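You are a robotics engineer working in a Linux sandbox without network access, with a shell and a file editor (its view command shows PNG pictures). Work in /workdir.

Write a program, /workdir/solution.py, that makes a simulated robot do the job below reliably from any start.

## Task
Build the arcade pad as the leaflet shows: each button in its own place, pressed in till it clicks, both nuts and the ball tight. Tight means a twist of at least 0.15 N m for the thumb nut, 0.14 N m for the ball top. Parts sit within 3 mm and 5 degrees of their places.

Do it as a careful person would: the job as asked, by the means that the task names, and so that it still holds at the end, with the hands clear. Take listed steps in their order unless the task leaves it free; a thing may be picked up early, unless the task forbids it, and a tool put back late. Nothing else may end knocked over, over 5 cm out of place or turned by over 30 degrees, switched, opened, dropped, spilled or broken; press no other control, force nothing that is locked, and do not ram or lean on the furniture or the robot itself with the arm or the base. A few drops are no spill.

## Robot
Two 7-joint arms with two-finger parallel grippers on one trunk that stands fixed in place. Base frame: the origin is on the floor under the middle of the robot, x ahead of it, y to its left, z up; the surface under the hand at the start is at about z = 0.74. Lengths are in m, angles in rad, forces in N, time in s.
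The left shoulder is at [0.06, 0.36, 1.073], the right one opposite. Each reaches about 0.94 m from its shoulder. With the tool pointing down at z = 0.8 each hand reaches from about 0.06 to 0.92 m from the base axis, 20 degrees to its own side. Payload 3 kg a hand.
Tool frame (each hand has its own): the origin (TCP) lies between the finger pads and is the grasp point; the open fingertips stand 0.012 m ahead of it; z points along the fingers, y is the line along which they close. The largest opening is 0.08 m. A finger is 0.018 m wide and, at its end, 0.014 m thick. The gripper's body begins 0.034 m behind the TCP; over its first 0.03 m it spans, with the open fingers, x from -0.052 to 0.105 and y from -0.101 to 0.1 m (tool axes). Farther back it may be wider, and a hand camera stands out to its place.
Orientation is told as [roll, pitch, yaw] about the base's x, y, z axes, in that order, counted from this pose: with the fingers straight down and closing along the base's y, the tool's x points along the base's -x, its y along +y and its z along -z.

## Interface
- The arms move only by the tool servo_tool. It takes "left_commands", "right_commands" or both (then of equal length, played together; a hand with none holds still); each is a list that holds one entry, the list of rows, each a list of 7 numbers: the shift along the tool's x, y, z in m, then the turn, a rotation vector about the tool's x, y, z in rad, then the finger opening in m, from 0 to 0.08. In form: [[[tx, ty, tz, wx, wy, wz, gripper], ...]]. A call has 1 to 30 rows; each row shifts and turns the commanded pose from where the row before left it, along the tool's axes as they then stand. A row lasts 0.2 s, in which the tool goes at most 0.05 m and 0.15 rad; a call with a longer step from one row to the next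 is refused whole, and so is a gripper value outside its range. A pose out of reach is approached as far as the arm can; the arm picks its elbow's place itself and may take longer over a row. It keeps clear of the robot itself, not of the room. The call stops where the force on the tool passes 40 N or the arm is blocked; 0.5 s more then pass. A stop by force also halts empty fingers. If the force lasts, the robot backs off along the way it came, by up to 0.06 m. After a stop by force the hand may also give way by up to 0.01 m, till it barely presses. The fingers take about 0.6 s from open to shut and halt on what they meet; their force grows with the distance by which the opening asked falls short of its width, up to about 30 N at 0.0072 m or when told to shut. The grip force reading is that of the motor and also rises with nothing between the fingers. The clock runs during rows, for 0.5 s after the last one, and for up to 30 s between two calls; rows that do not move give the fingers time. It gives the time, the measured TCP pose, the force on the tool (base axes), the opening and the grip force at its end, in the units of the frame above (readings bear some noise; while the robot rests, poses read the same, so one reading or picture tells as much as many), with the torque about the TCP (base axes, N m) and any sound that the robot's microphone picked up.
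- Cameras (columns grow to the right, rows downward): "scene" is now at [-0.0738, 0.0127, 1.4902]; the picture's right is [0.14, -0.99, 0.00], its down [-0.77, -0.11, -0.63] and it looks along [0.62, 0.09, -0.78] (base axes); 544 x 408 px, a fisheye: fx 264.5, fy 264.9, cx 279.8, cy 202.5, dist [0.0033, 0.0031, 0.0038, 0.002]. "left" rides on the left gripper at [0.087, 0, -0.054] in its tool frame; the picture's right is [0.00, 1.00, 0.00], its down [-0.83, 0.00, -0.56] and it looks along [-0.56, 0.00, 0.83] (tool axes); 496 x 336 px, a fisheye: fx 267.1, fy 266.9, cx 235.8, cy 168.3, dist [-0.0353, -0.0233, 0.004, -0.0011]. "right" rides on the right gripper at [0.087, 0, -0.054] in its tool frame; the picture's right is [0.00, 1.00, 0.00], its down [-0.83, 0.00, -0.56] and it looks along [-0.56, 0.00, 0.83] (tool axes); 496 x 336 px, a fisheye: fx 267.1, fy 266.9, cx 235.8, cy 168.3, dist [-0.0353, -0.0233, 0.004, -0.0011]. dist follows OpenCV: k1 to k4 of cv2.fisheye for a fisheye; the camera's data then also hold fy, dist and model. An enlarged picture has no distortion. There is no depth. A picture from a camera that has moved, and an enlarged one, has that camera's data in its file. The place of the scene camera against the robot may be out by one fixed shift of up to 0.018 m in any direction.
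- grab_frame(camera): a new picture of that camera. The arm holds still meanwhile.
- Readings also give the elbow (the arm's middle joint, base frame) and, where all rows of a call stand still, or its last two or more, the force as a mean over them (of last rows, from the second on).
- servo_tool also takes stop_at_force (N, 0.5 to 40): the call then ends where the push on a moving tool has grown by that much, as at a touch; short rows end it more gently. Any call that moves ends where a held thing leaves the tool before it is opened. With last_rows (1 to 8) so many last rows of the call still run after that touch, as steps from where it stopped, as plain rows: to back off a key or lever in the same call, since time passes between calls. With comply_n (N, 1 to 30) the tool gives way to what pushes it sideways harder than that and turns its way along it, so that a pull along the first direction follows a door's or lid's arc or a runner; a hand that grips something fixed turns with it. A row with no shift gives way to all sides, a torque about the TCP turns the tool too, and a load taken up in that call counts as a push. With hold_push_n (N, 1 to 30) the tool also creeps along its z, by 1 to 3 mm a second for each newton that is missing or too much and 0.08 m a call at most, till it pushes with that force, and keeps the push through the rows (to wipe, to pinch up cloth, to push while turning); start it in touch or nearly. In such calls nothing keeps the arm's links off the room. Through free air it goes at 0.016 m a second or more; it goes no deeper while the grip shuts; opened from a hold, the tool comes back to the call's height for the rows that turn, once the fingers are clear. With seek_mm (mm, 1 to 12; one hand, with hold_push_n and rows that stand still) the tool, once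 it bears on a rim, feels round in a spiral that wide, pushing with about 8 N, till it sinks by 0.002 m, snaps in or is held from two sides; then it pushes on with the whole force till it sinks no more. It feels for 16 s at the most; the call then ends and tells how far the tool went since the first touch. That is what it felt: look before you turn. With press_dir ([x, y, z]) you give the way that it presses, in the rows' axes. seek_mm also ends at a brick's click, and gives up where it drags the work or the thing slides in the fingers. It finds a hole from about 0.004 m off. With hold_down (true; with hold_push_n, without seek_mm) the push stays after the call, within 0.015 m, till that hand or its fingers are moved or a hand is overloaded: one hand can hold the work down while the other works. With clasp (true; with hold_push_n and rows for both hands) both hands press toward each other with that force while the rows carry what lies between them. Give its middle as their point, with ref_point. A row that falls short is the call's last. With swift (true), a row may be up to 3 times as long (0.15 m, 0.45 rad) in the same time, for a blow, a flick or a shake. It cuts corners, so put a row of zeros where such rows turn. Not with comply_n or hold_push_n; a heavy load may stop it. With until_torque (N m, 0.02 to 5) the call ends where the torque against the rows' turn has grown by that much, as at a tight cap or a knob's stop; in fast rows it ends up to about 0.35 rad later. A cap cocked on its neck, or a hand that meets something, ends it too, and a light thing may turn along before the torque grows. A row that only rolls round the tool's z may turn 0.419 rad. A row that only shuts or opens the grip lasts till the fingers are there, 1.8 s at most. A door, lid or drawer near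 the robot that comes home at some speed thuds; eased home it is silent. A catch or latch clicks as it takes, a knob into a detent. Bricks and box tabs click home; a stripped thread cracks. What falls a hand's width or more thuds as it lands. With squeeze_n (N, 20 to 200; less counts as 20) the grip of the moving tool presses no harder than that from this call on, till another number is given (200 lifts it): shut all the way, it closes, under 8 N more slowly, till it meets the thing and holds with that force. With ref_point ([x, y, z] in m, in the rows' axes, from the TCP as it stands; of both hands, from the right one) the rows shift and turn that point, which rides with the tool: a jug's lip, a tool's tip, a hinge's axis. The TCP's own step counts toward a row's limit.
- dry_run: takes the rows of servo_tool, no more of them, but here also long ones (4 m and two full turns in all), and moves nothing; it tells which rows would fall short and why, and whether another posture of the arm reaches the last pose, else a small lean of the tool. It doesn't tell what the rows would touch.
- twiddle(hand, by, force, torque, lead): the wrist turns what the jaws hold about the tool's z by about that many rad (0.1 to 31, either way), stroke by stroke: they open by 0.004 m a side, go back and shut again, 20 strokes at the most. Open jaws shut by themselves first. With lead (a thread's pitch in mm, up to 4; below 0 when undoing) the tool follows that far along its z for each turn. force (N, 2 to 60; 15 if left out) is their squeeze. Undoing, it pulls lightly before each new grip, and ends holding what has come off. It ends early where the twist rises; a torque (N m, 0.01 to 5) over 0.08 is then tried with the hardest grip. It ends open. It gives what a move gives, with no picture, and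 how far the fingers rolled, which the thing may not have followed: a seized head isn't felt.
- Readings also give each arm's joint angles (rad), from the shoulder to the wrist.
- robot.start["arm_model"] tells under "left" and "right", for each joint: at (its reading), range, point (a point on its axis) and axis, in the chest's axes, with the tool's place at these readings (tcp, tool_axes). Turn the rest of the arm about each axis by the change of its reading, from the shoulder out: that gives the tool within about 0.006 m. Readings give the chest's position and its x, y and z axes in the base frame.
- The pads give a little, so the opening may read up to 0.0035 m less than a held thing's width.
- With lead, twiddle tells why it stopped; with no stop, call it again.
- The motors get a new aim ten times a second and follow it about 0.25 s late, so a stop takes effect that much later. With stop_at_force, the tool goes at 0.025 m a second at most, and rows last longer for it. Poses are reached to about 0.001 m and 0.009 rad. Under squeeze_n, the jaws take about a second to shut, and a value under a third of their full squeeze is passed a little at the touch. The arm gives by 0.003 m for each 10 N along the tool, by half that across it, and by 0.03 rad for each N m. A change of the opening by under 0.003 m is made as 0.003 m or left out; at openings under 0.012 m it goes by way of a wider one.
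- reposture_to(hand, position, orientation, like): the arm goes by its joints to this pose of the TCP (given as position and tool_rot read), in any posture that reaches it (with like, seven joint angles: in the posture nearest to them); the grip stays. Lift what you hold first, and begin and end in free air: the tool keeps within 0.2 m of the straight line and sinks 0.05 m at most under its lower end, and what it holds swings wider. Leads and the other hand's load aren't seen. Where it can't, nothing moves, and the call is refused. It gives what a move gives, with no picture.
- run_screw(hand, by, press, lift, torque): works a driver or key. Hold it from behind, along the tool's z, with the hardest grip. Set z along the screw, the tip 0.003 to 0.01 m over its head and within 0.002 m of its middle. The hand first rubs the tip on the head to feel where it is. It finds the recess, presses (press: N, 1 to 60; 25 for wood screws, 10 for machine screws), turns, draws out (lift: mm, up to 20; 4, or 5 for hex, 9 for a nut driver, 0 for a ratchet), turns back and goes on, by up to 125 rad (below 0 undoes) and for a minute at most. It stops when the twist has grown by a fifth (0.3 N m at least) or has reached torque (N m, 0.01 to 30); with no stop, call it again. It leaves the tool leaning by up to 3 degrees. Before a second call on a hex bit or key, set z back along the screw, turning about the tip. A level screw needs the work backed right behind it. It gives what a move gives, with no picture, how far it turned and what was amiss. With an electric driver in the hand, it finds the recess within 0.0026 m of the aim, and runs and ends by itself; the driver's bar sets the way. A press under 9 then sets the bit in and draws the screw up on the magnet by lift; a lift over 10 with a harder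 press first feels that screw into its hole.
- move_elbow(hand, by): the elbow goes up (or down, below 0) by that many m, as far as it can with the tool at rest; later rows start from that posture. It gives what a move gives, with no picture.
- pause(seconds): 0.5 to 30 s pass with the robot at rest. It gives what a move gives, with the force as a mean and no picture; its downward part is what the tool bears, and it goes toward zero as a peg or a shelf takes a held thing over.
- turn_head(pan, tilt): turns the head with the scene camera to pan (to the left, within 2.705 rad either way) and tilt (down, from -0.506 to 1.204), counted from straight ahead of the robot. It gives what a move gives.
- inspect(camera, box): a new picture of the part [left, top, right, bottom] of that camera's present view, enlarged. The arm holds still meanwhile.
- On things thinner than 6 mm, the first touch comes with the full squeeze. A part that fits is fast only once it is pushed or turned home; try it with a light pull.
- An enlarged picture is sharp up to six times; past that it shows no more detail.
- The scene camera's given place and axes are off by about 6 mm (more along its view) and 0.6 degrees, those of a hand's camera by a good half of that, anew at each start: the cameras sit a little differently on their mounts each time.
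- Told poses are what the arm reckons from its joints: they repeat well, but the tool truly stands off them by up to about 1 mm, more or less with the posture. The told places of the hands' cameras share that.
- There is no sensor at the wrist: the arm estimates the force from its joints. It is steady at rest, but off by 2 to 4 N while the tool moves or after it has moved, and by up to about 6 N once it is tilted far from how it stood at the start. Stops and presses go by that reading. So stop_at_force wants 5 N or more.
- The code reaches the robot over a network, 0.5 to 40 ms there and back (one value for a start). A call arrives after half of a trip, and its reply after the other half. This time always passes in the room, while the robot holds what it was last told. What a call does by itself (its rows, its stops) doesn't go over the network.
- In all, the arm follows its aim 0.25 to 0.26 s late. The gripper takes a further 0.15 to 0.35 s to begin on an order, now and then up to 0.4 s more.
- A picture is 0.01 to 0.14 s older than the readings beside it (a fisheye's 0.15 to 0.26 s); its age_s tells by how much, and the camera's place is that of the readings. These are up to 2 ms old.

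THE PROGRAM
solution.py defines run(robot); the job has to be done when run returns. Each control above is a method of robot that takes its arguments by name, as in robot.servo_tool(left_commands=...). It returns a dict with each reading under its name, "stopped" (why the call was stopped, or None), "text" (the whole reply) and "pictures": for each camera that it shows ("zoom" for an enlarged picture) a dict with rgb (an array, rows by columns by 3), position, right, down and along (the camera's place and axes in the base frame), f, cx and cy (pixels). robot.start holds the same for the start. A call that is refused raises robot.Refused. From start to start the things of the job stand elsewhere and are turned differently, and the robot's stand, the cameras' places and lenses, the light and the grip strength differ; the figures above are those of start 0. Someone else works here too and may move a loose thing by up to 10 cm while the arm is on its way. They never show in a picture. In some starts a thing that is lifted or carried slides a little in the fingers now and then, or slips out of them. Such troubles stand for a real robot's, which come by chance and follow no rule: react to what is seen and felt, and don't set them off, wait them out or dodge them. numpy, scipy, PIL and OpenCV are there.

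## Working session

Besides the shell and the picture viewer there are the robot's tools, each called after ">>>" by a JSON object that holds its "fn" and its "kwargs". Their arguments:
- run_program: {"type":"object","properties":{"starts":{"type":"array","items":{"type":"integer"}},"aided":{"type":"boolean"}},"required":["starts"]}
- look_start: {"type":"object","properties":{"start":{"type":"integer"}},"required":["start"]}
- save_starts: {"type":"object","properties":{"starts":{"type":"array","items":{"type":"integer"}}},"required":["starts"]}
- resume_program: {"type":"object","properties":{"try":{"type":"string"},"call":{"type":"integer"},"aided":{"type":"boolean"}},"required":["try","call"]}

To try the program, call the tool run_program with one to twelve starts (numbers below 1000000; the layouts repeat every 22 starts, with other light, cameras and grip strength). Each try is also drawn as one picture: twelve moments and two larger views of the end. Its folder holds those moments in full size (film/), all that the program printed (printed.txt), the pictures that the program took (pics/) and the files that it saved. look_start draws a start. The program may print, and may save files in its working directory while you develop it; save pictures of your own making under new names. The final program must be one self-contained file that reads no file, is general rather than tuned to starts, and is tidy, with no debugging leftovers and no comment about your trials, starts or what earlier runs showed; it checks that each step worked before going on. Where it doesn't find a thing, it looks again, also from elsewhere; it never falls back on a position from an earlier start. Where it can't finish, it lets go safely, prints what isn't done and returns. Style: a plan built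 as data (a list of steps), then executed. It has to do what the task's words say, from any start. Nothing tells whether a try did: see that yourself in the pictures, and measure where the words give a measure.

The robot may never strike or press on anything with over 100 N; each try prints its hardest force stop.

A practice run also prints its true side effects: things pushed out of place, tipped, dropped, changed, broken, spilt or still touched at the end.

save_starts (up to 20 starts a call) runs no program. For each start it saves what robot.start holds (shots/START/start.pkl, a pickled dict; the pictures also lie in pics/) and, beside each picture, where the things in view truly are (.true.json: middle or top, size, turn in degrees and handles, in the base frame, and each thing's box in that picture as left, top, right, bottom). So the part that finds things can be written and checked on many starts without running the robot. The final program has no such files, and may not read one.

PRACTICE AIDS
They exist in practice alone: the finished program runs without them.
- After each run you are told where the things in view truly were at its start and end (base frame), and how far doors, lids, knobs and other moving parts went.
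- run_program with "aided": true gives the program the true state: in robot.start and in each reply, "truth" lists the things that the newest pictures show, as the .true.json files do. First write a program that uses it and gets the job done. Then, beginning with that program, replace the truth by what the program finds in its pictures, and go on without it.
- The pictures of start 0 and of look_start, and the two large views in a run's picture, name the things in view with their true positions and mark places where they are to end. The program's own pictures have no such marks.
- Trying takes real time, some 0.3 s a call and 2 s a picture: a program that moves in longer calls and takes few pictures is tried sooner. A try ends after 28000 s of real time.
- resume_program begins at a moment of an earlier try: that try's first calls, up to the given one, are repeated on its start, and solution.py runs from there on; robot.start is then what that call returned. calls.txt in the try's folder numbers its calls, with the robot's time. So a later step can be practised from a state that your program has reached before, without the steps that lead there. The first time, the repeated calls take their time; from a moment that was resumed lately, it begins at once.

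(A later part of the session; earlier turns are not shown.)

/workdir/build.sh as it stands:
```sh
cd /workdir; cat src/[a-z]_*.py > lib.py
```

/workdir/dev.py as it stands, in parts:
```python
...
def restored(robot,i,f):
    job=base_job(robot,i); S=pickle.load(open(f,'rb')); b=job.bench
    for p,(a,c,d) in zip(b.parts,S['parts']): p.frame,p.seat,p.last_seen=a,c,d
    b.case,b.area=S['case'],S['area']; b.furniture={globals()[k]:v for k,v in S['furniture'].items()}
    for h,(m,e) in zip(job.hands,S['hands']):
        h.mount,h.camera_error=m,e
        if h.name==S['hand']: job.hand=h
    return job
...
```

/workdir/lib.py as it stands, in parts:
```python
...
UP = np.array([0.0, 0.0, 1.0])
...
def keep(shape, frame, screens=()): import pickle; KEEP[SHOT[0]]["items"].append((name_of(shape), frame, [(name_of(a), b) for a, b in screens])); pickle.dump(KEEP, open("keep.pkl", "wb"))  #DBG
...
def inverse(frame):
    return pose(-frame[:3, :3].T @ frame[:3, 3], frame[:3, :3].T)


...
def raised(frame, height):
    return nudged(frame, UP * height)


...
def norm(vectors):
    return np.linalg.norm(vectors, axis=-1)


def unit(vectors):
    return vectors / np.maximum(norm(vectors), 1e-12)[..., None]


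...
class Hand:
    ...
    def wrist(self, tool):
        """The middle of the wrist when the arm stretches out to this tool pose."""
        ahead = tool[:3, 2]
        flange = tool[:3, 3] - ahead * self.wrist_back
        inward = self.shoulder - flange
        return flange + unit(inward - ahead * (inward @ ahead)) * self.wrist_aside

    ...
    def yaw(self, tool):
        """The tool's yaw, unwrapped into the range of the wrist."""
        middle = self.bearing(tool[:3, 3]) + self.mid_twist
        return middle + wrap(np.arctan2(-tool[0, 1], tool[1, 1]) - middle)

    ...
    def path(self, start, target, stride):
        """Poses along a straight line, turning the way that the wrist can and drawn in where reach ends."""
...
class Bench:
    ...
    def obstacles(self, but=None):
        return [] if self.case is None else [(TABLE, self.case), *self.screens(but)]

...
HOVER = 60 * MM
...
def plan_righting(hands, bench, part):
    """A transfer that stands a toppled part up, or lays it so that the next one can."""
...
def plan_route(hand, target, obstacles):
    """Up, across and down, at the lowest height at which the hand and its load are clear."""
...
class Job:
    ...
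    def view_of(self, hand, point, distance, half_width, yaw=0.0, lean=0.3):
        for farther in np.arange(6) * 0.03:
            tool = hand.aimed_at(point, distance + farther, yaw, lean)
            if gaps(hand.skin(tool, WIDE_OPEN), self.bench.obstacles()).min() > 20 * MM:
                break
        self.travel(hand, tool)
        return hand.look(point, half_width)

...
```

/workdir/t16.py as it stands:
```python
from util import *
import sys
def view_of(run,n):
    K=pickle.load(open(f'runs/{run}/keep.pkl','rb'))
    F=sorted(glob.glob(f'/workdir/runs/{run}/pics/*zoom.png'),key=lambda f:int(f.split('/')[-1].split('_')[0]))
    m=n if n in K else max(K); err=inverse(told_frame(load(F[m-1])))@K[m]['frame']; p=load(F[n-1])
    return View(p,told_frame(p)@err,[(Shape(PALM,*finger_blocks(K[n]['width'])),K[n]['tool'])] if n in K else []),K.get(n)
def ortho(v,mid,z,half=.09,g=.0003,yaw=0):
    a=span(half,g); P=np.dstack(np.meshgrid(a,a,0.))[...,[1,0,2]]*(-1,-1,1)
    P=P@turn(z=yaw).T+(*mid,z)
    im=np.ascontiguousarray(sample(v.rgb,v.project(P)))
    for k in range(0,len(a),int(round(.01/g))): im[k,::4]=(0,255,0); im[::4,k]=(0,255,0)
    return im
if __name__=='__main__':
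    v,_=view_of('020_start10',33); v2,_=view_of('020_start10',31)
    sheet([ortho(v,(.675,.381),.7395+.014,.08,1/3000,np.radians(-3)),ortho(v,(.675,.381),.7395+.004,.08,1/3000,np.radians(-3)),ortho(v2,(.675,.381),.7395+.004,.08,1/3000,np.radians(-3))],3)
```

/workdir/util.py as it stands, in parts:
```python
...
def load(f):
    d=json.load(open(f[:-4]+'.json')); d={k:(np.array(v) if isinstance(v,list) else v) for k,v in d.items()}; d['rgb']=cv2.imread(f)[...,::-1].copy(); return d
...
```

```bash
cd /workdir && cat > t30.py <<'E'
from t16 import *
import lib,re
class R0: start=pickle.load(open('/workdir/shots/5/start.pkl','rb'))
H={n:Hand(R0,n) for n in ('left','right')}
m=R0.start['arm_model']['left']; P=np.array(m['point']); A=np.array(m['axis']); print(P.round(3),A.round(2),m['at'],m['range'],sep='\n')
up,fo=norm(P[3]-P[1]),norm(P[4]-P[3]); print(up,fo,'offset',np.arccos(A[4]@unit(P[4]-P[3])),'j6',np.arccos(A[4]@np.array(m['tool_axes'][2])), H['left'].wrist_back,H['left'].wrist_aside)
def bend(h,tool):
    r=h.wrist(tool)-h.shoulder; d=min(norm(r),up+fo)
    slope=np.arcsin(-r[2]/norm(r))+np.arccos((d*d+fo*fo-up*up)/(2*d*fo))+np.arccos(A[4]@unit(P[4]-P[3]))
    o=unit(r*(1,1,0)); f=o*np.cos(slope)-UP*np.sin(slope); n=-o*np.sin(slope)-UP*np.cos(slope); a=tool[:3,2]
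    return np.arctan2(a@n,a@f),np.arcsin(a@np.cross(UP,o)),norm(tool[:3,3]-h.shoulder)
for n in H: print(n,bend(H[n],H[n].tool),R0.start[n+'_joint angles'])
for run in sorted(glob.glob('runs/02[4-9]*')):
    if not os.path.exists(run+'/keep.pkl'): continue
    K=pickle.load(open(run+'/keep.pkl','rb'))
    print(run,[(n,*np.round(b,2).tolist()) for n,k in K.items() if k['items'] and (b:=bend(H[k['hand']],k['tool']))[0]<.1 and k['width']<.06 and k['tool'][2,3]<.84])
E
sh build.sh; python3 t30.py
```

```text
[[0.06  0.36  0.   ]
 [0.06  0.36  0.   ]
 [0.11  0.354 0.312]
 [0.19  0.338 0.299]
 [0.565 0.264 0.209]
 [0.565 0.264 0.209]
 [0.651 0.246 0.102]]
[[ 0.    0.   -1.  ]
 [ 0.12  0.99  0.  ]
 [-0.16  0.02 -0.99]
 [ 0.19  0.98 -0.01]
 [-0.89  0.18  0.43]
 [ 0.2   0.98  0.  ]
 [ 0.   -0.    1.  ]]
[0.11554, 0.15987, 0.07924, 1.85354, -0.01431, 1.12993, 0.20019]
[[-2.86234, 2.86234], [-1.72788, 1.72788], [-2.86234, 2.86234], [0.10472, 3.03687], [-2.86234, 2.86234], [-0.57596, 3.12414], [-3.64774, 2.07694]]
0.3266283974182282 0.392771091095055 offset 2.9302272952405977 j6 2.011754811598901 0.20700356 0.08797025036111705
left (np.float64(-1.5871666422751198), np.float64(-0.00037748149782756757), np.float64(0.601939980396717)) [0.115, 0.161, 0.079, 1.854, -0.014, 1.129, 0.201]
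right (np.float64(-1.7200403158908348), np.float64(0.0), np.float64(0.5368963959648081)) [0.267, -0.005, 0.07, 2.15, 0.0, 0.998, 0.337]
runs/024_start6 [(16, -2.04, 0.0, 0.7), (17, -2.04, 0.0, 0.7), (20, -1.89, -0.31, 0.53), (21, -2.75, 0.22, 0.66), (25, -2.15, 0.0, 0.65), (26, -1.91, -0.0, 0.74), (27, -1.91, -0.0, 0.74), (28, -1.93, -0.01, 0.74), (29, -1.93, -0.01, 0.74), (30, -1.94, 0.0, 0.74), (31, -1.94, 0.0, 0.74), (32, -1.95, -0.0, 0.74), (33, -1.95, -0.0, 0.74), (36, -2.47, 0.14, 0.81), (41, -1.43, 0.01, 0.65), (46, -2.15, 0.0, 0.65), (47, -1.83, 0.0, 0.77), (48, -1.83, 0.0, 0.77), (49, -1.85, 0.01, 0.77), (50, -1.85, 0.01, 0.77), (51, -1.85, 0.0, 0.78), (52, -1.85, 0.0, 0.78), (53, -1.86, -0.0, 0.77), (54, -1.86, -0.0, 0.77), (55, -1.86, 0.0, 0.78), (56, -1.86, 0.0, 0.78), (60, -1.27, -0.6, 0.66), (64, -2.13, -0.0, 0.64), (65, -1.77, -0.0, 0.79), (66, -1.77, -0.0, 0.79), (67, -1.75, -0.0, 0.79), (68, -1.75, -0.0, 0.79), (73, -2.98, -0.09, 0.65), (74, -1.27, -0.6, 0.66), (78, -2.13, -0.0, 0.64), (84, -2.89, 0.03, 0.62), (85, -1.14, -0.63, 0.66), (89, -2.13, 0.0, 0.64), (90, -1.82, 0.0, 0.77), (91, -1.82, 0.0, 0.77), (92, -1.83, 0.0, 0.78), (93, -1.83, 0.0, 0.78)]
runs/025_start6 [(1, -2.44, 0.36, 0.55), (6, -2.15, -0.0, 0.64), (7, -1.97, -0.0, 0.72), (8, -1.97, -0.0, 0.72), (9, -1.97, -0.0, 0.73), (10, -1.97, -0.0, 0.73), (15, -2.04, 0.53, 0.62), (21, -1.87, 0.55, 0.62), (27, -2.04, 0.52, 0.62), (33, -2.0, 0.48, 0.62), (39, -2.03, 0.51, 0.62), (45, -2.08, 0.57, 0.62), (46, -1.35, 0.61, 0.63), (47, -1.33, 0.0, 0.67), (51, -3.0, 0.0, 0.64), (52, -1.26, -0.6, 0.66), (56, -2.13, 0.0, 0.64), (57, -2.01, -0.01, 0.69), (58, -2.01, -0.01, 0.69), (59, -2.03, 0.0, 0.7), (60, -2.03, 0.0, 0.7), (73, -2.23, 0.51, 0.69), (78, -1.44, -0.0, 0.65), (79, -1.14, -0.64, 0.66), (83, -2.13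, 0.0, 0.64), (84, -1.93, -0.01, 0.73), (85, -1.93, -0.01, 0.73), (86, -1.94, 0.0, 0.73), (87, -1.94, 0.0, 0.73), (92, -2.4, 0.2, 0.83), (93, -1.65, 1.0, 0.66), (97, -2.12, -0.0, 0.64), (104, -2.26, -0.0, 0.59), (111, -1.47, -0.1, 0.58), (112, -1.36, 0.01, 0.66), (116, -2.93, -0.2, 0.62), (117, -1.45, -0.0, 0.66), (121, -2.14, -0.0, 0.65), (138, -2.35, -0.0, 0.58), (147, -1.77, 0.0, 0.83), (148, -1.99, -0.0, 0.66), (152, -2.38, 0.01, 0.64), (153, -1.69, 0.0, 0.66), (157, -3.1, -0.4, 0.62), (158, -1.53, -0.0, 0.66), (162, -2.47, -0.49, 0.62), (163, -1.69, 0.0, 0.66), (167, -2.42, 0.24, 0.63), (168, -1.38, 0.0, 0.66), (172, -2.15, -0.0, 0.64), (189, -2.01, 0.01, 0.74), (193, -2.34, 0.01, 0.54), (210, -2.36, -0.0, 0.58), (214, -2.29, 0.01, 0.57), (231, -2.42, -0.0, 0.55), (235, -2.34, 0.0, 0.54), (252, -2.36, -0.01, 0.58), (256, -2.29, 0.0, 0.57), (273, -2.42, 0.0, 0.55)]
runs/026_start6 [(1, -1.46, -0.1, 0.58), (2, -1.37, 0.01, 0.66), (42, -2.27, 0.55, 0.62), (47, -1.3, 0.01, 0.65), (58, -2.16, 0.0, 0.63), (59, -1.86, -0.0, 0.76), (60, -1.86, -0.0, 0.76), (61, -1.88, -0.0, 0.76), (62, -1.88, -0.0, 0.76)]
runs/027_start6 [(1, -1.46, -0.1, 0.58), (2, -1.36, -0.0, 0.66), (7, -1.51, -0.0, 0.66), (11, -2.24, -0.23, 0.62), (16, -1.31, -0.09, 0.67), (17, -1.36, -0.01, 0.66), (22, -1.24, 0.0, 0.66), (26, -2.14, -0.0, 0.65)]
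runs/028_start23 [(31, -2.05, 0.0, 0.7), (32, -2.05, 0.0, 0.7), (35, -2.31, 0.0, 0.56), (36, -1.91, -0.0, 0.74), (37, -1.91, -0.0, 0.74), (38, -1.92, 0.0, 0.74), (39, -1.92, 0.0, 0.74), (40, -1.94, -0.0, 0.74), (41, -1.94, -0.0, 0.74), (42, -1.95, -0.01, 0.74), (43, -1.95, -0.01, 0.74), (44, -1.95, 0.0, 0.74), (45, -1.95, 0.0, 0.74), (46, -1.95, -0.0, 0.74), (47, -1.95, -0.0, 0.74), (50, -1.72, 0.0, 0.81), (51, -2.09, -0.01, 0.65), (52, -2.09, -0.01, 0.65), (53, -2.09, 0.0, 0.66), (54, -2.09, 0.0, 0.66), (55, -2.12, 0.0, 0.66), (56, -2.12, 0.0, 0.66), (57, -2.13, -0.0, 0.66), (58, -2.13, -0.0, 0.66), (59, -2.14, 0.0, 0.66), (60, -2.14, 0.0, 0.66), (63, -2.09, 0.0, 0.67), (64, -1.78, -0.01, 0.79), (65, -1.78, -0.01, 0.79), (66, -1.79, -0.0, 0.79), (67, -1.79, -0.0, 0.79), (72, -2.22, 0.0, 0.6), (73, -1.84, 0.0, 0.77), (74, -1.84, 0.0, 0.77), (75, -1.85, 0.0, 0.77), (76, -1.85, 0.0, 0.77), (81, -2.27, -0.0, 0.57), (82, -1.87, -0.0, 0.76), (83, -1.87, -0.0, 0.76), (84, -1.88, -0.0, 0.76), (85, -1.88, -0.0, 0.76), (90, -2.35, 0.0, 0.51), (91, -1.96, -0.01, 0.72), (92, -1.96, -0.01, 0.72), (93, -1.97, -0.01, 0.72), (94, -1.97, -0.01, 0.72), (99, -2.14, 0.0, 0.64), (100, -1.88, 0.01, 0.76), (101, -1.88, 0.01, 0.76), (102, -1.89, 0.01, 0.76), (103, -1.89, 0.01, 0.76), (108, -2.09, -0.0, 0.67), (109, -1.97, 0.0, 0.71), (110, -1.97, 0.0, 0.71), (111, -1.99, 0.0, 0.72), (112, -1.99, 0.0, 0.72), (117, -2.04, -0.01, 0.87), (118, -2.13, -0.27, 0.74), (119, -2.13, -0.27, 0.74), (120, -2.13, -0.26, 0.75), (121, -2.13, -0.26, 0.75), (126, -1.91, 0.0, 0.75), (127, -2.02, 0.0, 0.69), (128, -2.02, 0.0, 0.69), (129, -2.04, 0.0, 0.7), (130, -2.04, 0.0, 0.7), (131, -2.03, 0.0, 0.7), (132, -2.03, 0.0, 0.7), (137, -2.53, -0.0, 0.91), (138, -2.37, -0.7, 0.63), (139, -2.22, -0.0, 0.6), (140, -1.77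, 0.01, 0.79), (141, -1.77, 0.01, 0.79), (142, -1.77, 0.0, 0.79), (143, -1.77, 0.0, 0.79), (148, -2.32, 0.0, 0.54), (149, -2.06, 0.0, 0.67), (150, -2.06, 0.0, 0.67), (151, -2.08, 0.0, 0.68), (152, -2.08, 0.0, 0.68), (157, -1.93, -0.0, 0.86), (158, -1.59, -0.06, 0.71), (159, -1.59, -0.06, 0.71), (160, -1.6, -0.07, 0.72), (161, -1.6, -0.07, 0.72), (166, -2.31, -0.0, 0.53), (173, -2.02, -0.0, 0.7), (180, -2.33, -0.0, 0.55)]
runs/028_start24 [(31, -1.93, 0.01, 0.74), (32, -1.93, 0.01, 0.74), (35, -2.25, 0.0, 0.59), (36, -1.77, 0.0, 0.78), (37, -1.77, 0.0, 0.78), (38, -1.8, -0.0, 0.78), (39, -1.8, -0.0, 0.78), (40, -1.82, -0.01, 0.79), (41, -1.82, -0.01, 0.79), (42, -1.82, -0.0, 0.79), (43, -1.82, -0.0, 0.79), (46, -1.64, 0.0, 0.83), (47, -2.02, 0.0, 0.7), (48, -2.02, 0.0, 0.7), (49, -2.02, 0.01, 0.7), (50, -2.02, 0.01, 0.7), (51, -2.04, -0.0, 0.7), (52, -2.04, -0.0, 0.7), (53, -2.04, -0.0, 0.7), (54, -2.04, -0.0, 0.7), (57, -2.39, 0.0, 0.58), (58, -1.79, 0.0, 0.83), (59, -1.79, 0.0, 0.83), (60, -1.79, -0.0, 0.83), (61, -1.79, -0.0, 0.83), (66, -2.2, -0.01, 0.61), (67, -1.64, 0.01, 0.82), (68, -1.64, 0.01, 0.82), (69, -1.66, 0.01, 0.82), (70, -1.66, 0.01, 0.82), (75, -2.32, 0.0, 0.54), (76, -1.71, -0.0, 0.81), (77, -1.71, -0.0, 0.81), (78, -1.73, -0.0, 0.81), (79, -1.73, -0.0, 0.81), (84, -2.11, 0.0, 0.66), (85, -1.84, -0.0, 0.77), (86, -1.84, -0.0, 0.77), (87, -1.85, -0.0, 0.77), (88, -1.85, -0.0, 0.77), (93, -1.78, 0.0, 0.79), (94, -1.71, -0.0, 0.8), (95, -1.71, -0.0, 0.8), (96, -1.74, -0.0, 0.8), (97, -1.74, -0.0, 0.8), (102, -2.1, -0.0, 0.66), (103, -1.86, 0.0, 0.76), (104, -1.86, 0.0, 0.76), (105, -1.87, 0.0, 0.76), (106, -1.87, 0.0, 0.76), (111, -1.91, 0.0, 0.75), (112, -1.77, 0.0, 0.79), (113, -1.77, 0.0, 0.79), (114, -1.76, -0.01, 0.79), (115, -1.76, -0.01, 0.79), (120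, -2.15, -0.0, 0.63), (121, -1.91, -0.01, 0.74), (122, -1.91, -0.01, 0.74), (123, -1.92, -0.01, 0.74), (124, -1.92, -0.01, 0.74), (129, -2.41, -0.0, 0.92), (130, -1.97, -0.63, 0.69), (131, -2.07, -0.0, 0.68), (132, -1.83, -0.0, 0.78), (133, -1.83, -0.0, 0.78), (134, -1.83, 0.01, 0.78), (135, -1.83, 0.01, 0.78), (140, -2.15, 0.0, 0.63), (141, -1.96, 0.0, 0.72), (142, -1.96, 0.0, 0.72), (143, -1.97, -0.0, 0.72), (144, -1.97, -0.0, 0.72), (149, -1.8, -0.04, 0.85), (150, -2.11, 0.04, 0.75), (151, -2.11, 0.04, 0.75), (152, -2.12, 0.04, 0.76), (153, -2.12, 0.04, 0.76), (158, -2.29, -0.0, 0.55), (165, -1.99, -0.0, 0.71), (172, -2.19, 0.0, 0.63)]
runs/028_start25 [(34, -2.01, -0.01, 0.72), (35, -2.01, -0.01, 0.72), (38, -2.2, 0.0, 0.62), (39, -1.85, -0.0, 0.75), (40, -1.85, -0.0, 0.75), (41, -1.87, -0.0, 0.76), (42, -1.87, -0.0, 0.76), (43, -1.9, 0.0, 0.76), (44, -1.9, 0.0, 0.76), (45, -1.9, 0.0, 0.76), (46, -1.9, 0.0, 0.76), (47, -1.91, -0.0, 0.76), (48, -1.91, -0.0, 0.76), (51, -2.29, 0.0, 0.57), (52, -2.08, 0.0, 0.66), (53, -2.08, 0.0, 0.66), (54, -2.09, 0.0, 0.67), (55, -2.09, 0.0, 0.67), (56, -2.11, 0.0, 0.67), (57, -2.11, 0.0, 0.67), (58, -2.11, 0.0, 0.67), (59, -2.11, 0.0, 0.67), (62, -2.1, -0.0, 0.66), (63, -1.7, -0.0, 0.81), (64, -1.7, -0.0, 0.81), (65, -1.7, -0.0, 0.81), (66, -1.7, -0.0, 0.81), (67, -1.71, -0.0, 0.81), (68, -1.71, -0.0, 0.81), (73, -2.26, -0.12, 0.87), (74, -2.99, 0.0, 0.61), (75, -2.1, -0.0, 0.67), (76, -1.61, 0.0, 0.82), (77, -1.61, 0.0, 0.82), (78, -1.62, 0.0, 0.83), (79, -1.62, 0.0, 0.83), (84, -1.71, 0.09, 0.83), (85, -1.7, 0.05, 0.84), (86, -1.7, 0.05, 0.84), (87, -1.7, 0.05, 0.84), (88, -1.7, 0.05, 0.84), (93, -2.0, 0.0, 0.71), (94, -1.67, 0.0, 0.82), (95, -1.67, 0.0, 0.82), (96, -1.66, -0.0, 0.82), (97, -1.66, -0.0, 0.82), (102, -2.02, 0.0, 0.77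), (103, -1.7, -0.0, 0.85), (104, -1.7, -0.0, 0.85), (105, -1.68, 0.01, 0.85), (106, -1.68, 0.01, 0.85), (111, -1.73, 0.0, 0.8), (112, -1.72, 0.0, 0.8), (113, -1.72, 0.0, 0.8), (114, -1.73, 0.0, 0.8), (115, -1.73, 0.0, 0.8), (120, -2.53, 0.0, 0.91), (121, -1.5, -0.37, 0.6), (122, -2.02, -0.01, 0.7), (123, -1.83, -0.0, 0.77), (124, -1.83, -0.0, 0.77), (125, -1.84, -0.0, 0.77), (126, -1.84, -0.0, 0.77), (127, -1.84, -0.01, 0.77), (128, -1.84, -0.01, 0.77), (133, -2.1, -0.0, 0.66), (134, -1.79, 0.0, 0.78), (135, -1.79, 0.0, 0.78), (136, -1.81, -0.0, 0.78), (137, -1.81, -0.0, 0.78), (142, -1.79, -0.0, 0.79), (143, -1.79, 0.0, 0.78), (144, -1.79, 0.0, 0.78), (145, -1.79, -0.0, 0.79), (146, -1.79, -0.0, 0.79), (151, -2.18, 0.0, 0.62), (152, -1.86, 0.0, 0.76), (153, -1.86, 0.0, 0.76), (154, -1.84, -0.01, 0.76), (155, -1.84, -0.01, 0.76), (160, -2.03, -0.01, 0.7), (161, -1.75, -0.01, 0.79), (162, -1.75, -0.01, 0.79), (163, -1.75, -0.01, 0.8), (164, -1.75, -0.01, 0.8), (169, -1.65, 0.0, 0.82), (176, -1.74, 0.0, 0.8), (183, -2.16, 0.0, 0.64)]
runs/028_start26 [(31, -2.02, 0.01, 0.71), (32, -2.02, 0.01, 0.71), (35, -2.22, 0.0, 0.62), (36, -1.88, 0.0, 0.75), (37, -1.88, 0.0, 0.75), (38, -1.89, -0.0, 0.75), (39, -1.89, -0.0, 0.75), (40, -1.91, -0.0, 0.75), (41, -1.91, -0.0, 0.75), (42, -1.91, -0.0, 0.75), (43, -1.91, -0.0, 0.75), (44, -1.91, -0.0, 0.75), (45, -1.91, -0.0, 0.75), (50, -1.92, 0.0, 0.75), (51, -1.92, 0.0, 0.75), (54, -1.9, -0.0, 0.86), (55, -2.54, 0.01, 0.65), (56, -2.17, 0.0, 0.63), (57, -2.07, -0.0, 0.66), (58, -2.07, -0.0, 0.66), (59, -2.08, 0.01, 0.66), (60, -2.08, 0.01, 0.66), (61, -2.1, -0.0, 0.67), (62, -2.1, -0.0, 0.67), (63, -2.11, -0.0, 0.67), (64, -2.11, -0.0, 0.67), (65, -2.11, -0.0, 0.67), (66, -2.11, -0.0, 0.67), (67, -2.12, 0.0, 0.67), (68, -2.12, 0.0, 0.67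), (71, -1.94, -0.0, 0.74), (72, -1.73, 0.0, 0.8), (73, -1.73, 0.0, 0.8), (74, -1.75, 0.01, 0.8), (75, -1.75, 0.01, 0.8), (80, -1.77, 0.0, 0.79), (81, -1.68, -0.0, 0.81), (82, -1.68, -0.0, 0.81), (83, -1.69, -0.01, 0.81), (84, -1.69, -0.01, 0.81), (89, -1.87, 0.0, 0.76), (90, -2.28, 0.01, 0.61), (91, -2.15, -0.01, 0.63), (92, -1.61, -0.0, 0.83), (93, -1.6, -0.0, 0.83), (94, -1.63, -0.01, 0.83), (95, -1.63, -0.01, 0.83), (100, -2.06, -0.01, 0.68), (101, -2.01, -0.0, 0.69), (102, -2.01, -0.0, 0.69), (103, -2.03, -0.0, 0.7), (104, -2.03, -0.0, 0.7), (109, -1.83, 0.0, 0.78), (110, -1.94, -0.0, 0.73), (111, -1.94, -0.0, 0.73), (112, -1.94, -0.01, 0.74), (113, -1.94, -0.01, 0.74), (114, -1.94, -0.01, 0.74), (115, -1.94, -0.01, 0.74), (120, -2.28, 0.0, 0.56), (121, -1.98, 0.0, 0.72), (122, -1.98, 0.0, 0.72), (123, -1.97, -0.0, 0.72), (124, -1.97, -0.0, 0.72), (129, -1.94, -0.0, 0.73), (130, -2.22, 0.0, 0.64), (131, -2.22, -0.01, 0.6), (132, -1.87, -0.0, 0.75), (133, -1.87, -0.0, 0.75), (134, -1.88, -0.0, 0.76), (135, -1.88, -0.0, 0.76), (136, -1.89, -0.01, 0.76), (137, -1.89, -0.01, 0.76), (142, -1.73, 0.0, 0.8), (143, -1.94, -0.0, 0.73), (144, -1.94, -0.0, 0.73), (145, -1.95, -0.0, 0.73), (146, -1.95, -0.0, 0.73), (151, -2.0, -0.0, 0.83), (152, -1.91, 0.05, 0.84), (153, -1.91, 0.05, 0.84), (154, -1.9, 0.05, 0.84), (155, -1.9, 0.05, 0.84), (156, -1.9, 0.05, 0.84), (157, -1.9, 0.05, 0.84), (158, -1.73, 0.02, 0.84), (159, -1.73, 0.02, 0.84), (164, -2.19, 0.0, 0.61), (165, -1.79, -0.0, 0.78), (166, -1.79, -0.0, 0.78), (167, -1.8, -0.0, 0.79), (168, -1.8, -0.0, 0.79), (173, -1.9, 0.08, 0.88), (174, -1.91, 0.3, 0.78), (175, -1.91, 0.3, 0.78), (176, -1.93, 0.3, 0.78), (177, -1.93, 0.3, 0.78), (182, -1.83, 0.0, 0.77), (189, -2.0, 0.01, 0.71), (196, -1.85, 0.0, 0.85), (197, -2.04, -0.01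, 0.62), (198, -2.23, -0.0, 0.61)]
runs/028_start30 [(22, -2.82, 0.31, 0.56), (33, -2.11, 0.0, 0.67), (34, -2.11, 0.0, 0.67), (37, -2.31, 0.0, 0.56), (38, -1.96, 0.01, 0.71), (39, -1.96, 0.01, 0.71), (40, -1.99, -0.01, 0.71), (41, -1.99, -0.01, 0.71), (42, -2.02, -0.0, 0.72), (43, -2.02, -0.0, 0.72), (44, -2.01, -0.0, 0.72), (45, -2.01, -0.0, 0.72), (46, -2.02, -0.0, 0.72), (47, -2.02, -0.0, 0.72), (48, -2.01, -0.0, 0.72), (49, -2.01, -0.0, 0.72), (52, -2.22, 0.0, 0.61), (53, -2.14, 0.0, 0.62), (54, -2.14, 0.0, 0.62), (55, -2.15, -0.01, 0.63), (56, -2.15, -0.01, 0.63), (57, -2.18, 0.0, 0.63), (58, -2.18, 0.0, 0.63), (59, -2.18, 0.0, 0.63), (60, -2.18, 0.0, 0.63), (61, -2.19, -0.0, 0.63), (62, -2.19, -0.0, 0.63), (65, -2.13, -0.0, 0.65), (66, -1.84, 0.0, 0.77), (67, -1.84, 0.0, 0.77), (68, -1.84, 0.0, 0.77), (69, -1.83, 0.0, 0.77), (74, -1.85, 0.0, 0.77), (75, -1.67, -0.0, 0.82), (76, -1.67, -0.0, 0.82), (77, -1.67, -0.0, 0.82), (78, -1.67, -0.0, 0.82), (83, -2.17, 0.0, 0.63), (84, -1.74, -0.0, 0.8), (85, -1.74, -0.0, 0.8), (86, -1.74, -0.0, 0.8), (87, -1.74, -0.0, 0.8), (92, -2.24, -0.0, 0.59), (93, -1.79, 0.0, 0.78), (94, -1.79, 0.0, 0.78), (95, -1.81, 0.0, 0.78), (96, -1.81, 0.0, 0.78), (101, -2.42, -0.0, 0.9), (102, -2.26, -0.6, 0.69), (103, -2.28, -0.0, 0.56), (104, -2.01, 0.0, 0.7), (105, -2.01, 0.0, 0.7), (106, -2.02, -0.0, 0.71), (107, -2.02, -0.0, 0.71), (112, -1.96, 0.0, 0.73), (113, -1.84, 0.01, 0.77), (114, -1.84, 0.01, 0.77), (115, -1.84, 0.0, 0.77), (116, -1.84, 0.0, 0.77), (121, -1.9, -0.0, 0.75), (122, -1.95, 0.0, 0.73), (123, -1.95, -0.0, 0.73), (124, -1.94, 0.01, 0.73), (125, -1.94, 0.01, 0.73), (130, -1.87, 0.0, 0.76), (131, -1.9, 0.0, 0.74), (132, -1.9, 0.0, 0.74), (133, -1.92, -0.0, 0.75), (134, -1.92, -0.0, 0.75), (135, -1.93, 0.01, 0.75), (136, -1.93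, 0.01, 0.75), (141, -2.21, 0.0, 0.6), (142, -1.91, 0.0, 0.75), (143, -1.91, 0.0, 0.75), (144, -1.91, 0.01, 0.75), (145, -1.91, 0.01, 0.75), (150, -2.0, 0.0, 0.72), (151, -1.97, 0.0, 0.72), (152, -1.97, 0.0, 0.72), (153, -1.98, 0.0, 0.72), (154, -1.98, 0.0, 0.72), (155, -1.97, 0.01, 0.72), (156, -1.97, 0.01, 0.72), (161, -1.66, -0.0, 0.82), (162, -1.89, 0.01, 0.75), (163, -1.89, 0.01, 0.75), (164, -1.9, -0.0, 0.76), (165, -1.9, -0.0, 0.76), (170, -2.01, -0.0, 0.7), (177, -2.17, 0.0, 0.62), (184, -1.98, -0.0, 0.73)]
runs/028_start31 [(39, -2.09, 0.0, 0.67), (40, -2.09, 0.0, 0.67), (43, -2.02, -0.0, 0.71), (44, -1.99, 0.0, 0.71), (45, -1.99, 0.0, 0.71), (46, -1.99, 0.0, 0.71), (47, -1.99, 0.0, 0.71), (48, -2.01, 0.0, 0.72), (49, -2.01, 0.0, 0.72), (50, -2.01, -0.0, 0.72), (51, -2.01, -0.0, 0.72), (87, -2.51, -0.04, 0.51), (88, -2.15, 0.0, 0.62), (89, -2.15, 0.0, 0.62), (90, -2.57, -0.02, 0.54), (119, -2.36, 0.0, 0.53), (120, -2.16, -0.01, 0.62), (121, -2.16, -0.01, 0.62), (122, -2.15, -0.0, 0.63), (123, -2.15, -0.0, 0.63), (124, -2.18, 0.0, 0.63), (125, -2.18, 0.0, 0.63), (126, -2.18, -0.0, 0.63), (127, -2.18, -0.0, 0.63), (130, -1.9, -0.0, 0.75), (131, -1.84, 0.01, 0.77), (132, -1.84, 0.01, 0.77), (133, -1.83, 0.0, 0.77), (134, -1.83, 0.0, 0.77), (139, -1.91, 0.01, 0.74), (140, -1.67, -0.01, 0.82), (141, -1.67, -0.01, 0.82), (142, -1.67, 0.0, 0.82), (143, -1.67, 0.0, 0.82), (148, -2.11, -0.0, 0.66), (149, -1.74, -0.0, 0.8), (150, -1.74, -0.0, 0.8), (151, -1.72, -0.02, 0.8), (152, -1.72, -0.02, 0.8), (157, -2.06, 0.01, 0.68), (158, -1.82, -0.0, 0.78), (159, -1.82, -0.0, 0.78), (160, -1.81, 0.0, 0.78), (161, -1.81, 0.0, 0.78), (166, -2.27, -0.0, 0.56), (172, -2.3, -0.0, 0.55), (173, -2.0, 0.0, 0.7), (174, -2.0, 0.0, 0.7), (175, -2.0, 0.0, 0.71), (176, -2.0, 0.0, 0.71), (181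, -1.78, 0.0, 0.79), (182, -1.86, 0.0, 0.77), (183, -1.86, 0.0, 0.77), (184, -1.86, -0.0, 0.77), (185, -1.86, -0.0, 0.77), (190, -1.76, -0.03, 0.84), (191, -1.79, -0.09, 0.8), (192, -1.79, -0.09, 0.8), (193, -1.78, -0.07, 0.8), (194, -1.78, -0.07, 0.8), (199, -2.08, 0.0, 0.67), (200, -1.9, -0.0, 0.74), (201, -1.9, -0.0, 0.74), (202, -1.93, -0.0, 0.74), (203, -1.93, -0.0, 0.74), (208, -2.2, -0.0, 0.61), (209, -1.89, -0.01, 0.74), (210, -1.89, -0.01, 0.74), (211, -1.92, -0.01, 0.75), (212, -1.92, -0.01, 0.75), (217, -2.29, -0.0, 0.56), (218, -1.98, 0.01, 0.72), (219, -1.98, 0.01, 0.72), (220, -1.99, 0.01, 0.72), (221, -1.99, 0.01, 0.72), (232, -2.24, -0.0, 0.59), (233, -1.88, -0.0, 0.75), (234, -1.88, -0.0, 0.75), (235, -1.89, 0.01, 0.76), (236, -1.89, 0.01, 0.76), (241, -2.38, -0.01, 0.49), (248, -2.05, 0.0, 0.68), (255, -1.72, 0.0, 0.81)]
runs/028_start32 [(34, -2.12, 0.01, 0.66), (35, -2.12, 0.01, 0.66), (38, -2.13, -0.0, 0.66), (39, -1.99, -0.0, 0.7), (40, -1.99, -0.0, 0.7), (41, -2.01, -0.0, 0.7), (42, -2.01, -0.0, 0.7), (43, -2.03, 0.0, 0.71), (44, -2.03, 0.0, 0.71), (45, -2.03, 0.01, 0.71), (46, -2.03, 0.01, 0.71), (47, -2.04, 0.0, 0.7), (48, -2.04, 0.0, 0.7), (53, -2.04, 0.0, 0.7), (54, -2.04, 0.0, 0.7), (57, -2.23, -0.0, 0.6), (58, -2.17, 0.0, 0.61), (59, -2.17, 0.0, 0.61), (60, -2.19, -0.0, 0.62), (61, -2.19, -0.0, 0.62), (62, -2.21, 0.0, 0.62), (63, -2.21, 0.0, 0.62), (64, -2.22, -0.0, 0.62), (65, -2.22, -0.0, 0.62), (66, -2.21, -0.0, 0.62), (67, -2.21, -0.0, 0.62), (70, -2.13, -0.0, 0.79), (71, -1.85, -0.01, 0.86), (72, -1.85, -0.01, 0.86), (73, -1.78, 0.0, 0.86), (74, -1.78, 0.0, 0.86), (75, -1.78, 0.0, 0.86), (76, -1.78, 0.0, 0.86), (77, -1.78, -0.0, 0.87), (78, -1.78, -0.0, 0.87), (83, -2.64, 0.0, 0.92), (84, -2.63, -0.74, 0.72), (85, -2.33, 0.0, 0.54), (86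, -1.85, -0.01, 0.77), (87, -1.85, -0.01, 0.77), (88, -1.86, -0.0, 0.77), (89, -1.86, -0.0, 0.77), (94, -2.05, 0.0, 0.68), (95, -1.79, 0.0, 0.78), (96, -1.79, 0.0, 0.78), (97, -1.8, 0.0, 0.78), (98, -1.8, 0.0, 0.78), (103, -1.94, 0.01, 0.73), (104, -2.12, 0.0, 0.65), (105, -2.12, 0.0, 0.65), (106, -2.14, 0.0, 0.65), (107, -2.14, 0.0, 0.65), (112, -2.35, 0.0, 0.52), (113, -2.05, 0.0, 0.69), (114, -2.05, 0.0, 0.69), (115, -2.06, 0.0, 0.69), (116, -2.06, 0.0, 0.69), (117, -2.06, 0.0, 0.69), (118, -2.06, 0.0, 0.69), (123, -1.91, -0.0, 0.75), (124, -1.75, -0.0, 0.79), (125, -1.75, -0.0, 0.79), (126, -1.72, -0.01, 0.8), (127, -1.72, -0.01, 0.8), (132, -1.65, 0.0, 0.82), (133, -1.99, -0.0, 0.71), (134, -1.99, -0.0, 0.71), (135, -1.99, -0.01, 0.71), (136, -1.99, -0.01, 0.71), (137, -2.0, -0.01, 0.71), (138, -2.0, -0.01, 0.71), (143, -2.07, -0.0, 0.68), (144, -1.82, -0.0, 0.77), (145, -1.82, -0.0, 0.77), (146, -1.83, -0.0, 0.77), (147, -1.83, -0.0, 0.77), (152, -1.84, -0.0, 0.77), (153, -1.71, 0.0, 0.81), (154, -1.71, 0.0, 0.81), (155, -1.72, 0.0, 0.81), (156, -1.72, 0.0, 0.81), (161, -2.27, 0.0, 0.57), (162, -1.92, 0.01, 0.75), (163, -1.92, 0.01, 0.75), (164, -1.9, -0.01, 0.75), (165, -1.9, -0.01, 0.75), (170, -2.06, -0.0, 0.68), (171, -1.8, 0.0, 0.78), (172, -1.8, 0.0, 0.78), (173, -1.78, 0.0, 0.78), (174, -1.78, 0.0, 0.78), (179, -1.72, 0.0, 0.8), (186, -2.03, -0.0, 0.69), (189, -2.08, -0.01, 0.65), (190, -2.08, -0.01, 0.65), (193, -2.26, -0.0, 0.59)]
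runs/029_start0 [(37, -2.08, 0.0, 0.68), (38, -2.08, 0.0, 0.68), (41, -2.25, -0.0, 0.59), (47, -2.05, 0.01, 0.7), (48, -1.95, -0.0, 0.72), (49, -1.95, -0.0, 0.72), (50, -1.97, 0.0, 0.72), (51, -1.97, 0.0, 0.72), (58, -1.97, -0.0, 0.72), (67, -1.81, 0.01, 0.78), (68, -1.81, 0.01, 0.78), (69, -1.82, 0.0, 0.78), (70, -1.82, 0.0, 0.78), (75, -2.24, -0.01, 0.59), (81, -2.22, -0.0, 0.6), (82, -1.92, -0.0, 0.74), (83, -1.92, -0.0, 0.74), (84, -1.92, -0.01, 0.74), (85, -1.92, -0.01, 0.74), (86, -1.93, -0.0, 0.74), (87, -1.93, -0.0, 0.74), (92, -1.94, -0.01, 0.84), (98, -1.94, 0.01, 0.84), (105, -1.99, -0.0, 0.71), (111, -2.08, -0.0, 0.69), (118, -2.15, 0.0, 0.65), (124, -2.02, -0.59, 0.64), (125, -1.38, 0.0, 0.66), (129, -1.8, -0.75, 0.62), (130, -1.68, 0.0, 0.66), (134, -2.89, 0.3, 0.62), (135, -1.38, -0.0, 0.66), (140, -1.27, 0.0, 0.66), (144, -2.14, -0.0, 0.65)]
runs/029_start10 [(660, -2.13, -0.01, 0.66), (729, -2.13, 0.0, 0.65), (730, -2.0, 0.0, 0.7), (731, -2.0, 0.0, 0.7), (732, -2.01, 0.0, 0.7), (733, -2.01, 0.0, 0.7), (740, -2.05, -0.01, 0.68), (825, -1.87, 0.07, 0.67)]
runs/029_start2 [(31, -2.26, 0.0, 0.59), (46, -2.32, 0.0, 0.54), (52, -2.41, -0.46, 0.55), (57, -2.21, -0.0, 0.61), (58, -1.72, -0.0, 0.8), (59, -1.72, -0.0, 0.8), (60, -1.72, -0.0, 0.81), (61, -1.72, -0.0, 0.81), (66, -2.1, 0.0, 0.66), (75, -1.86, 0.0, 0.76), (76, -1.86, 0.0, 0.76), (77, -1.89, 0.0, 0.76), (78, -1.89, 0.0, 0.76), (83, -2.3, 0.01, 0.55), (89, -2.29, 0.0, 0.55), (96, -2.0, -0.0, 0.71), (727, -2.19, 0.0, 0.63), (796, -2.18, 0.0, 0.63)]
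runs/029_start3 [(46, -2.01, -0.01, 0.72), (47, -2.01, -0.01, 0.72), (50, -2.2, -0.0, 0.62), (56, -2.29, -0.01, 0.57), (57, -1.86, -0.01, 0.76), (58, -1.86, -0.01, 0.76), (59, -1.86, -0.01, 0.76), (60, -1.86, -0.01, 0.76), (69, -1.71, 0.09, 0.83), (80, -2.14, -0.12, 0.89), (86, -1.61, 0.46, 0.72), (87, -1.45, 0.75, 0.7), (91, -2.2, 0.0, 0.69), (92, -1.75, 0.0, 0.84), (93, -1.75, 0.0, 0.84), (94, -1.74, 0.0, 0.84), (95, -1.74, 0.0, 0.84), (100, -1.73, 0.0, 0.8), (106, -2.37, -0.0, 0.91), (107, -1.49, 0.12, 0.59), (108, -1.99, 0.0, 0.71), (109, -1.93, -0.0, 0.73), (110, -1.93, -0.0, 0.73), (111, -1.94, 0.01, 0.74), (112, -1.94, 0.01, 0.74), (113, -1.94, -0.0, 0.74), (114, -1.94, -0.0, 0.74), (119, -1.65, 0.0, 0.82), (225, -1.72, 0.11, 0.85), (226, -2.34, -0.01, 0.61), (230, -2.83, 0.01, 0.6), (235, -2.22, -0.0, 0.6), (242, -1.74, -0.0, 0.8), (858, -2.17, -0.0, 0.63), (927, -2.17, -0.0, 0.63)]
runs/029_start5 [(37, -2.04, 0.01, 0.7), (38, -2.04, 0.01, 0.7), (41, -1.89, -0.0, 0.76), (47, -2.4, 0.0, 0.51), (53, -2.7, 0.27, 0.66), (58, -2.23, -0.0, 0.61), (59, -1.91, 0.0, 0.74), (60, -1.91, 0.0, 0.74), (61, -1.92, 0.0, 0.74), (62, -1.92, 0.0, 0.74), (69, -2.02, 0.08, 0.86), (75, -2.0, 0.08, 0.87), (76, -2.88, -0.0, 0.55), (77, -2.31, 0.0, 0.54), (78, -1.87, 0.01, 0.76), (79, -1.87, 0.01, 0.76), (80, -1.87, -0.0, 0.76), (81, -1.87, -0.0, 0.76), (86, -2.23, 0.0, 0.59), (92, -2.01, 0.0, 0.71), (93, -1.98, 0.0, 0.71), (94, -1.98, 0.0, 0.71), (95, -1.99, 0.0, 0.72), (96, -1.99, 0.0, 0.72), (101, -2.28, -0.0, 0.56), (110, -2.29, 0.27, 0.56)]
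runs/029_start7 [(43, -2.0, -0.01, 0.72), (44, -2.0, -0.01, 0.72), (47, -2.23, 0.0, 0.6), (66, -2.11, 0.0, 0.67), (67, -1.88, 0.0, 0.75), (68, -1.88, 0.0, 0.75), (69, -1.88, 0.01, 0.76), (70, -1.88, 0.01, 0.76), (79, -2.17, -0.0, 0.63), (85, -2.23, -0.01, 0.59), (91, -2.78, 0.31, 0.59), (92, -1.42, 0.8, 0.66), (96, -2.13, -0.0, 0.64), (97, -1.91, -0.0, 0.75), (98, -1.91, -0.0, 0.75), (99, -1.91, -0.0, 0.75), (100, -1.91, -0.0, 0.75), (105, -2.11, 0.0, 0.65), (165, -2.2, 0.13, 0.88), (166, -3.05, 0.0, 0.59), (167, -2.26, 0.0, 0.58), (168, -2.02, 0.01, 0.69), (169, -2.02, 0.01, 0.69), (170, -2.02, 0.01, 0.7), (171, -2.02, 0.01, 0.7), (794, -1.98, -0.0, 0.72), (799, -1.97, -0.0, 0.73), (859, -1.96, 0.0, 0.73)]
```

```bash
cd /workdir && cat > t31.py <<'E'
from t16 import *
import lib,re
lib.log=lambda *a:0
exec(open('dev.py').read())
def job_at(run,i,clock):
    f=min(glob.glob(f'runs/{run}/state_*.pkl'),key=lambda f:abs(int(f[-9:-4])-clock))
    class R: start=pickle.load(open(f'/workdir/shots/{i}/start.pkl','rb'))
    return restored(R,i,f)
def bend(h,tool,up=.3266,fo=.3928):
    r=h.wrist(tool)-h.shoulder; d=min(norm(r),up+fo)
    slope=np.arcsin(-r[2]/norm(r))+np.arccos((d*d+fo*fo-up*up)/(2*d*fo))+.211
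    o=unit(r*(1,1,0)); f=o*np.cos(slope)-UP*np.sin(slope); n=-o*np.sin(slope)-UP*np.cos(slope); a=tool[:3,2]
    return np.round([np.arctan2(a@n,a@f),np.arcsin(a@np.cross(UP,o))],2).tolist()
if __name__=='__main__':
  for run,i,clock,shot,k in (('029_start5',5,1040,110,15),('029_start10',10,7045,825,6)):
    J=job_at(run,i,clock); p=J.bench.parts[k]; p.frame=view_of(run,shot)[1]['items'][-1][1]
    t=plan_righting(J.hands,J.bench,p); h=t.hand; a=t.source@inverse(t.grasp.hold); b=t.spot@inverse(t.grasp.hold)
    print(round(t.effort,2),h.name,a[:3,3],a[:3,2],b[:3,3],b[:3,2],bend(h,a),bend(h,b),h.yaw(a),h.yaw(b))
    h.tool=raised(a,HOVER); h.load=p; h.hold=t.grasp.hold; p.frame=None
    R=plan_route(h,raised(b,.03),J.bench.obstacles()); print([bend(h,w) for w in h.path(R[0],R[1],.035)][::2])
E
python3 t31.py
```

```text
9.58 left [0.557 0.401 0.755] [-0.021  0.266 -0.964] [0.596 0.239 0.771] [ 0.869 -0.196 -0.454] [0.3, 0.27] [-0.87, 0.0] 1.6493884180929417 -3.363800981732627
[[0.42, 0.24], [0.37, 0.18], [0.36, 0.11], [0.39, 0.05], [0.45, 0.0], [0.53, -0.02], [0.62, -0.03], [0.72, -0.01], [0.8, 0.04], [0.87, 0.09], [0.91, 0.17], [0.93, 0.25], [0.91, 0.35], [0.85, 0.44], [0.75, 0.54], [0.6, 0.64], [0.38, 0.71], [0.1, 0.75], [-0.22, 0.73], [-0.53, 0.63], [-0.79, 0.45], [-0.96, 0.22], [-1.1, -0.03]]
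10.14 right [ 0.606 -0.055  0.762] [-0.157  0.    -0.988] [ 0.633 -0.208  0.767] [ 0.861  0.229 -0.454] [0.75, 0.07] [-0.79, 0.0] 3.1413765845832433 3.4011677706912966
[[0.68, 0.02], [0.34, -0.07], [-0.03, -0.12], [-0.42, -0.12], [-0.79, -0.06], [-1.12, 0.0]]
```

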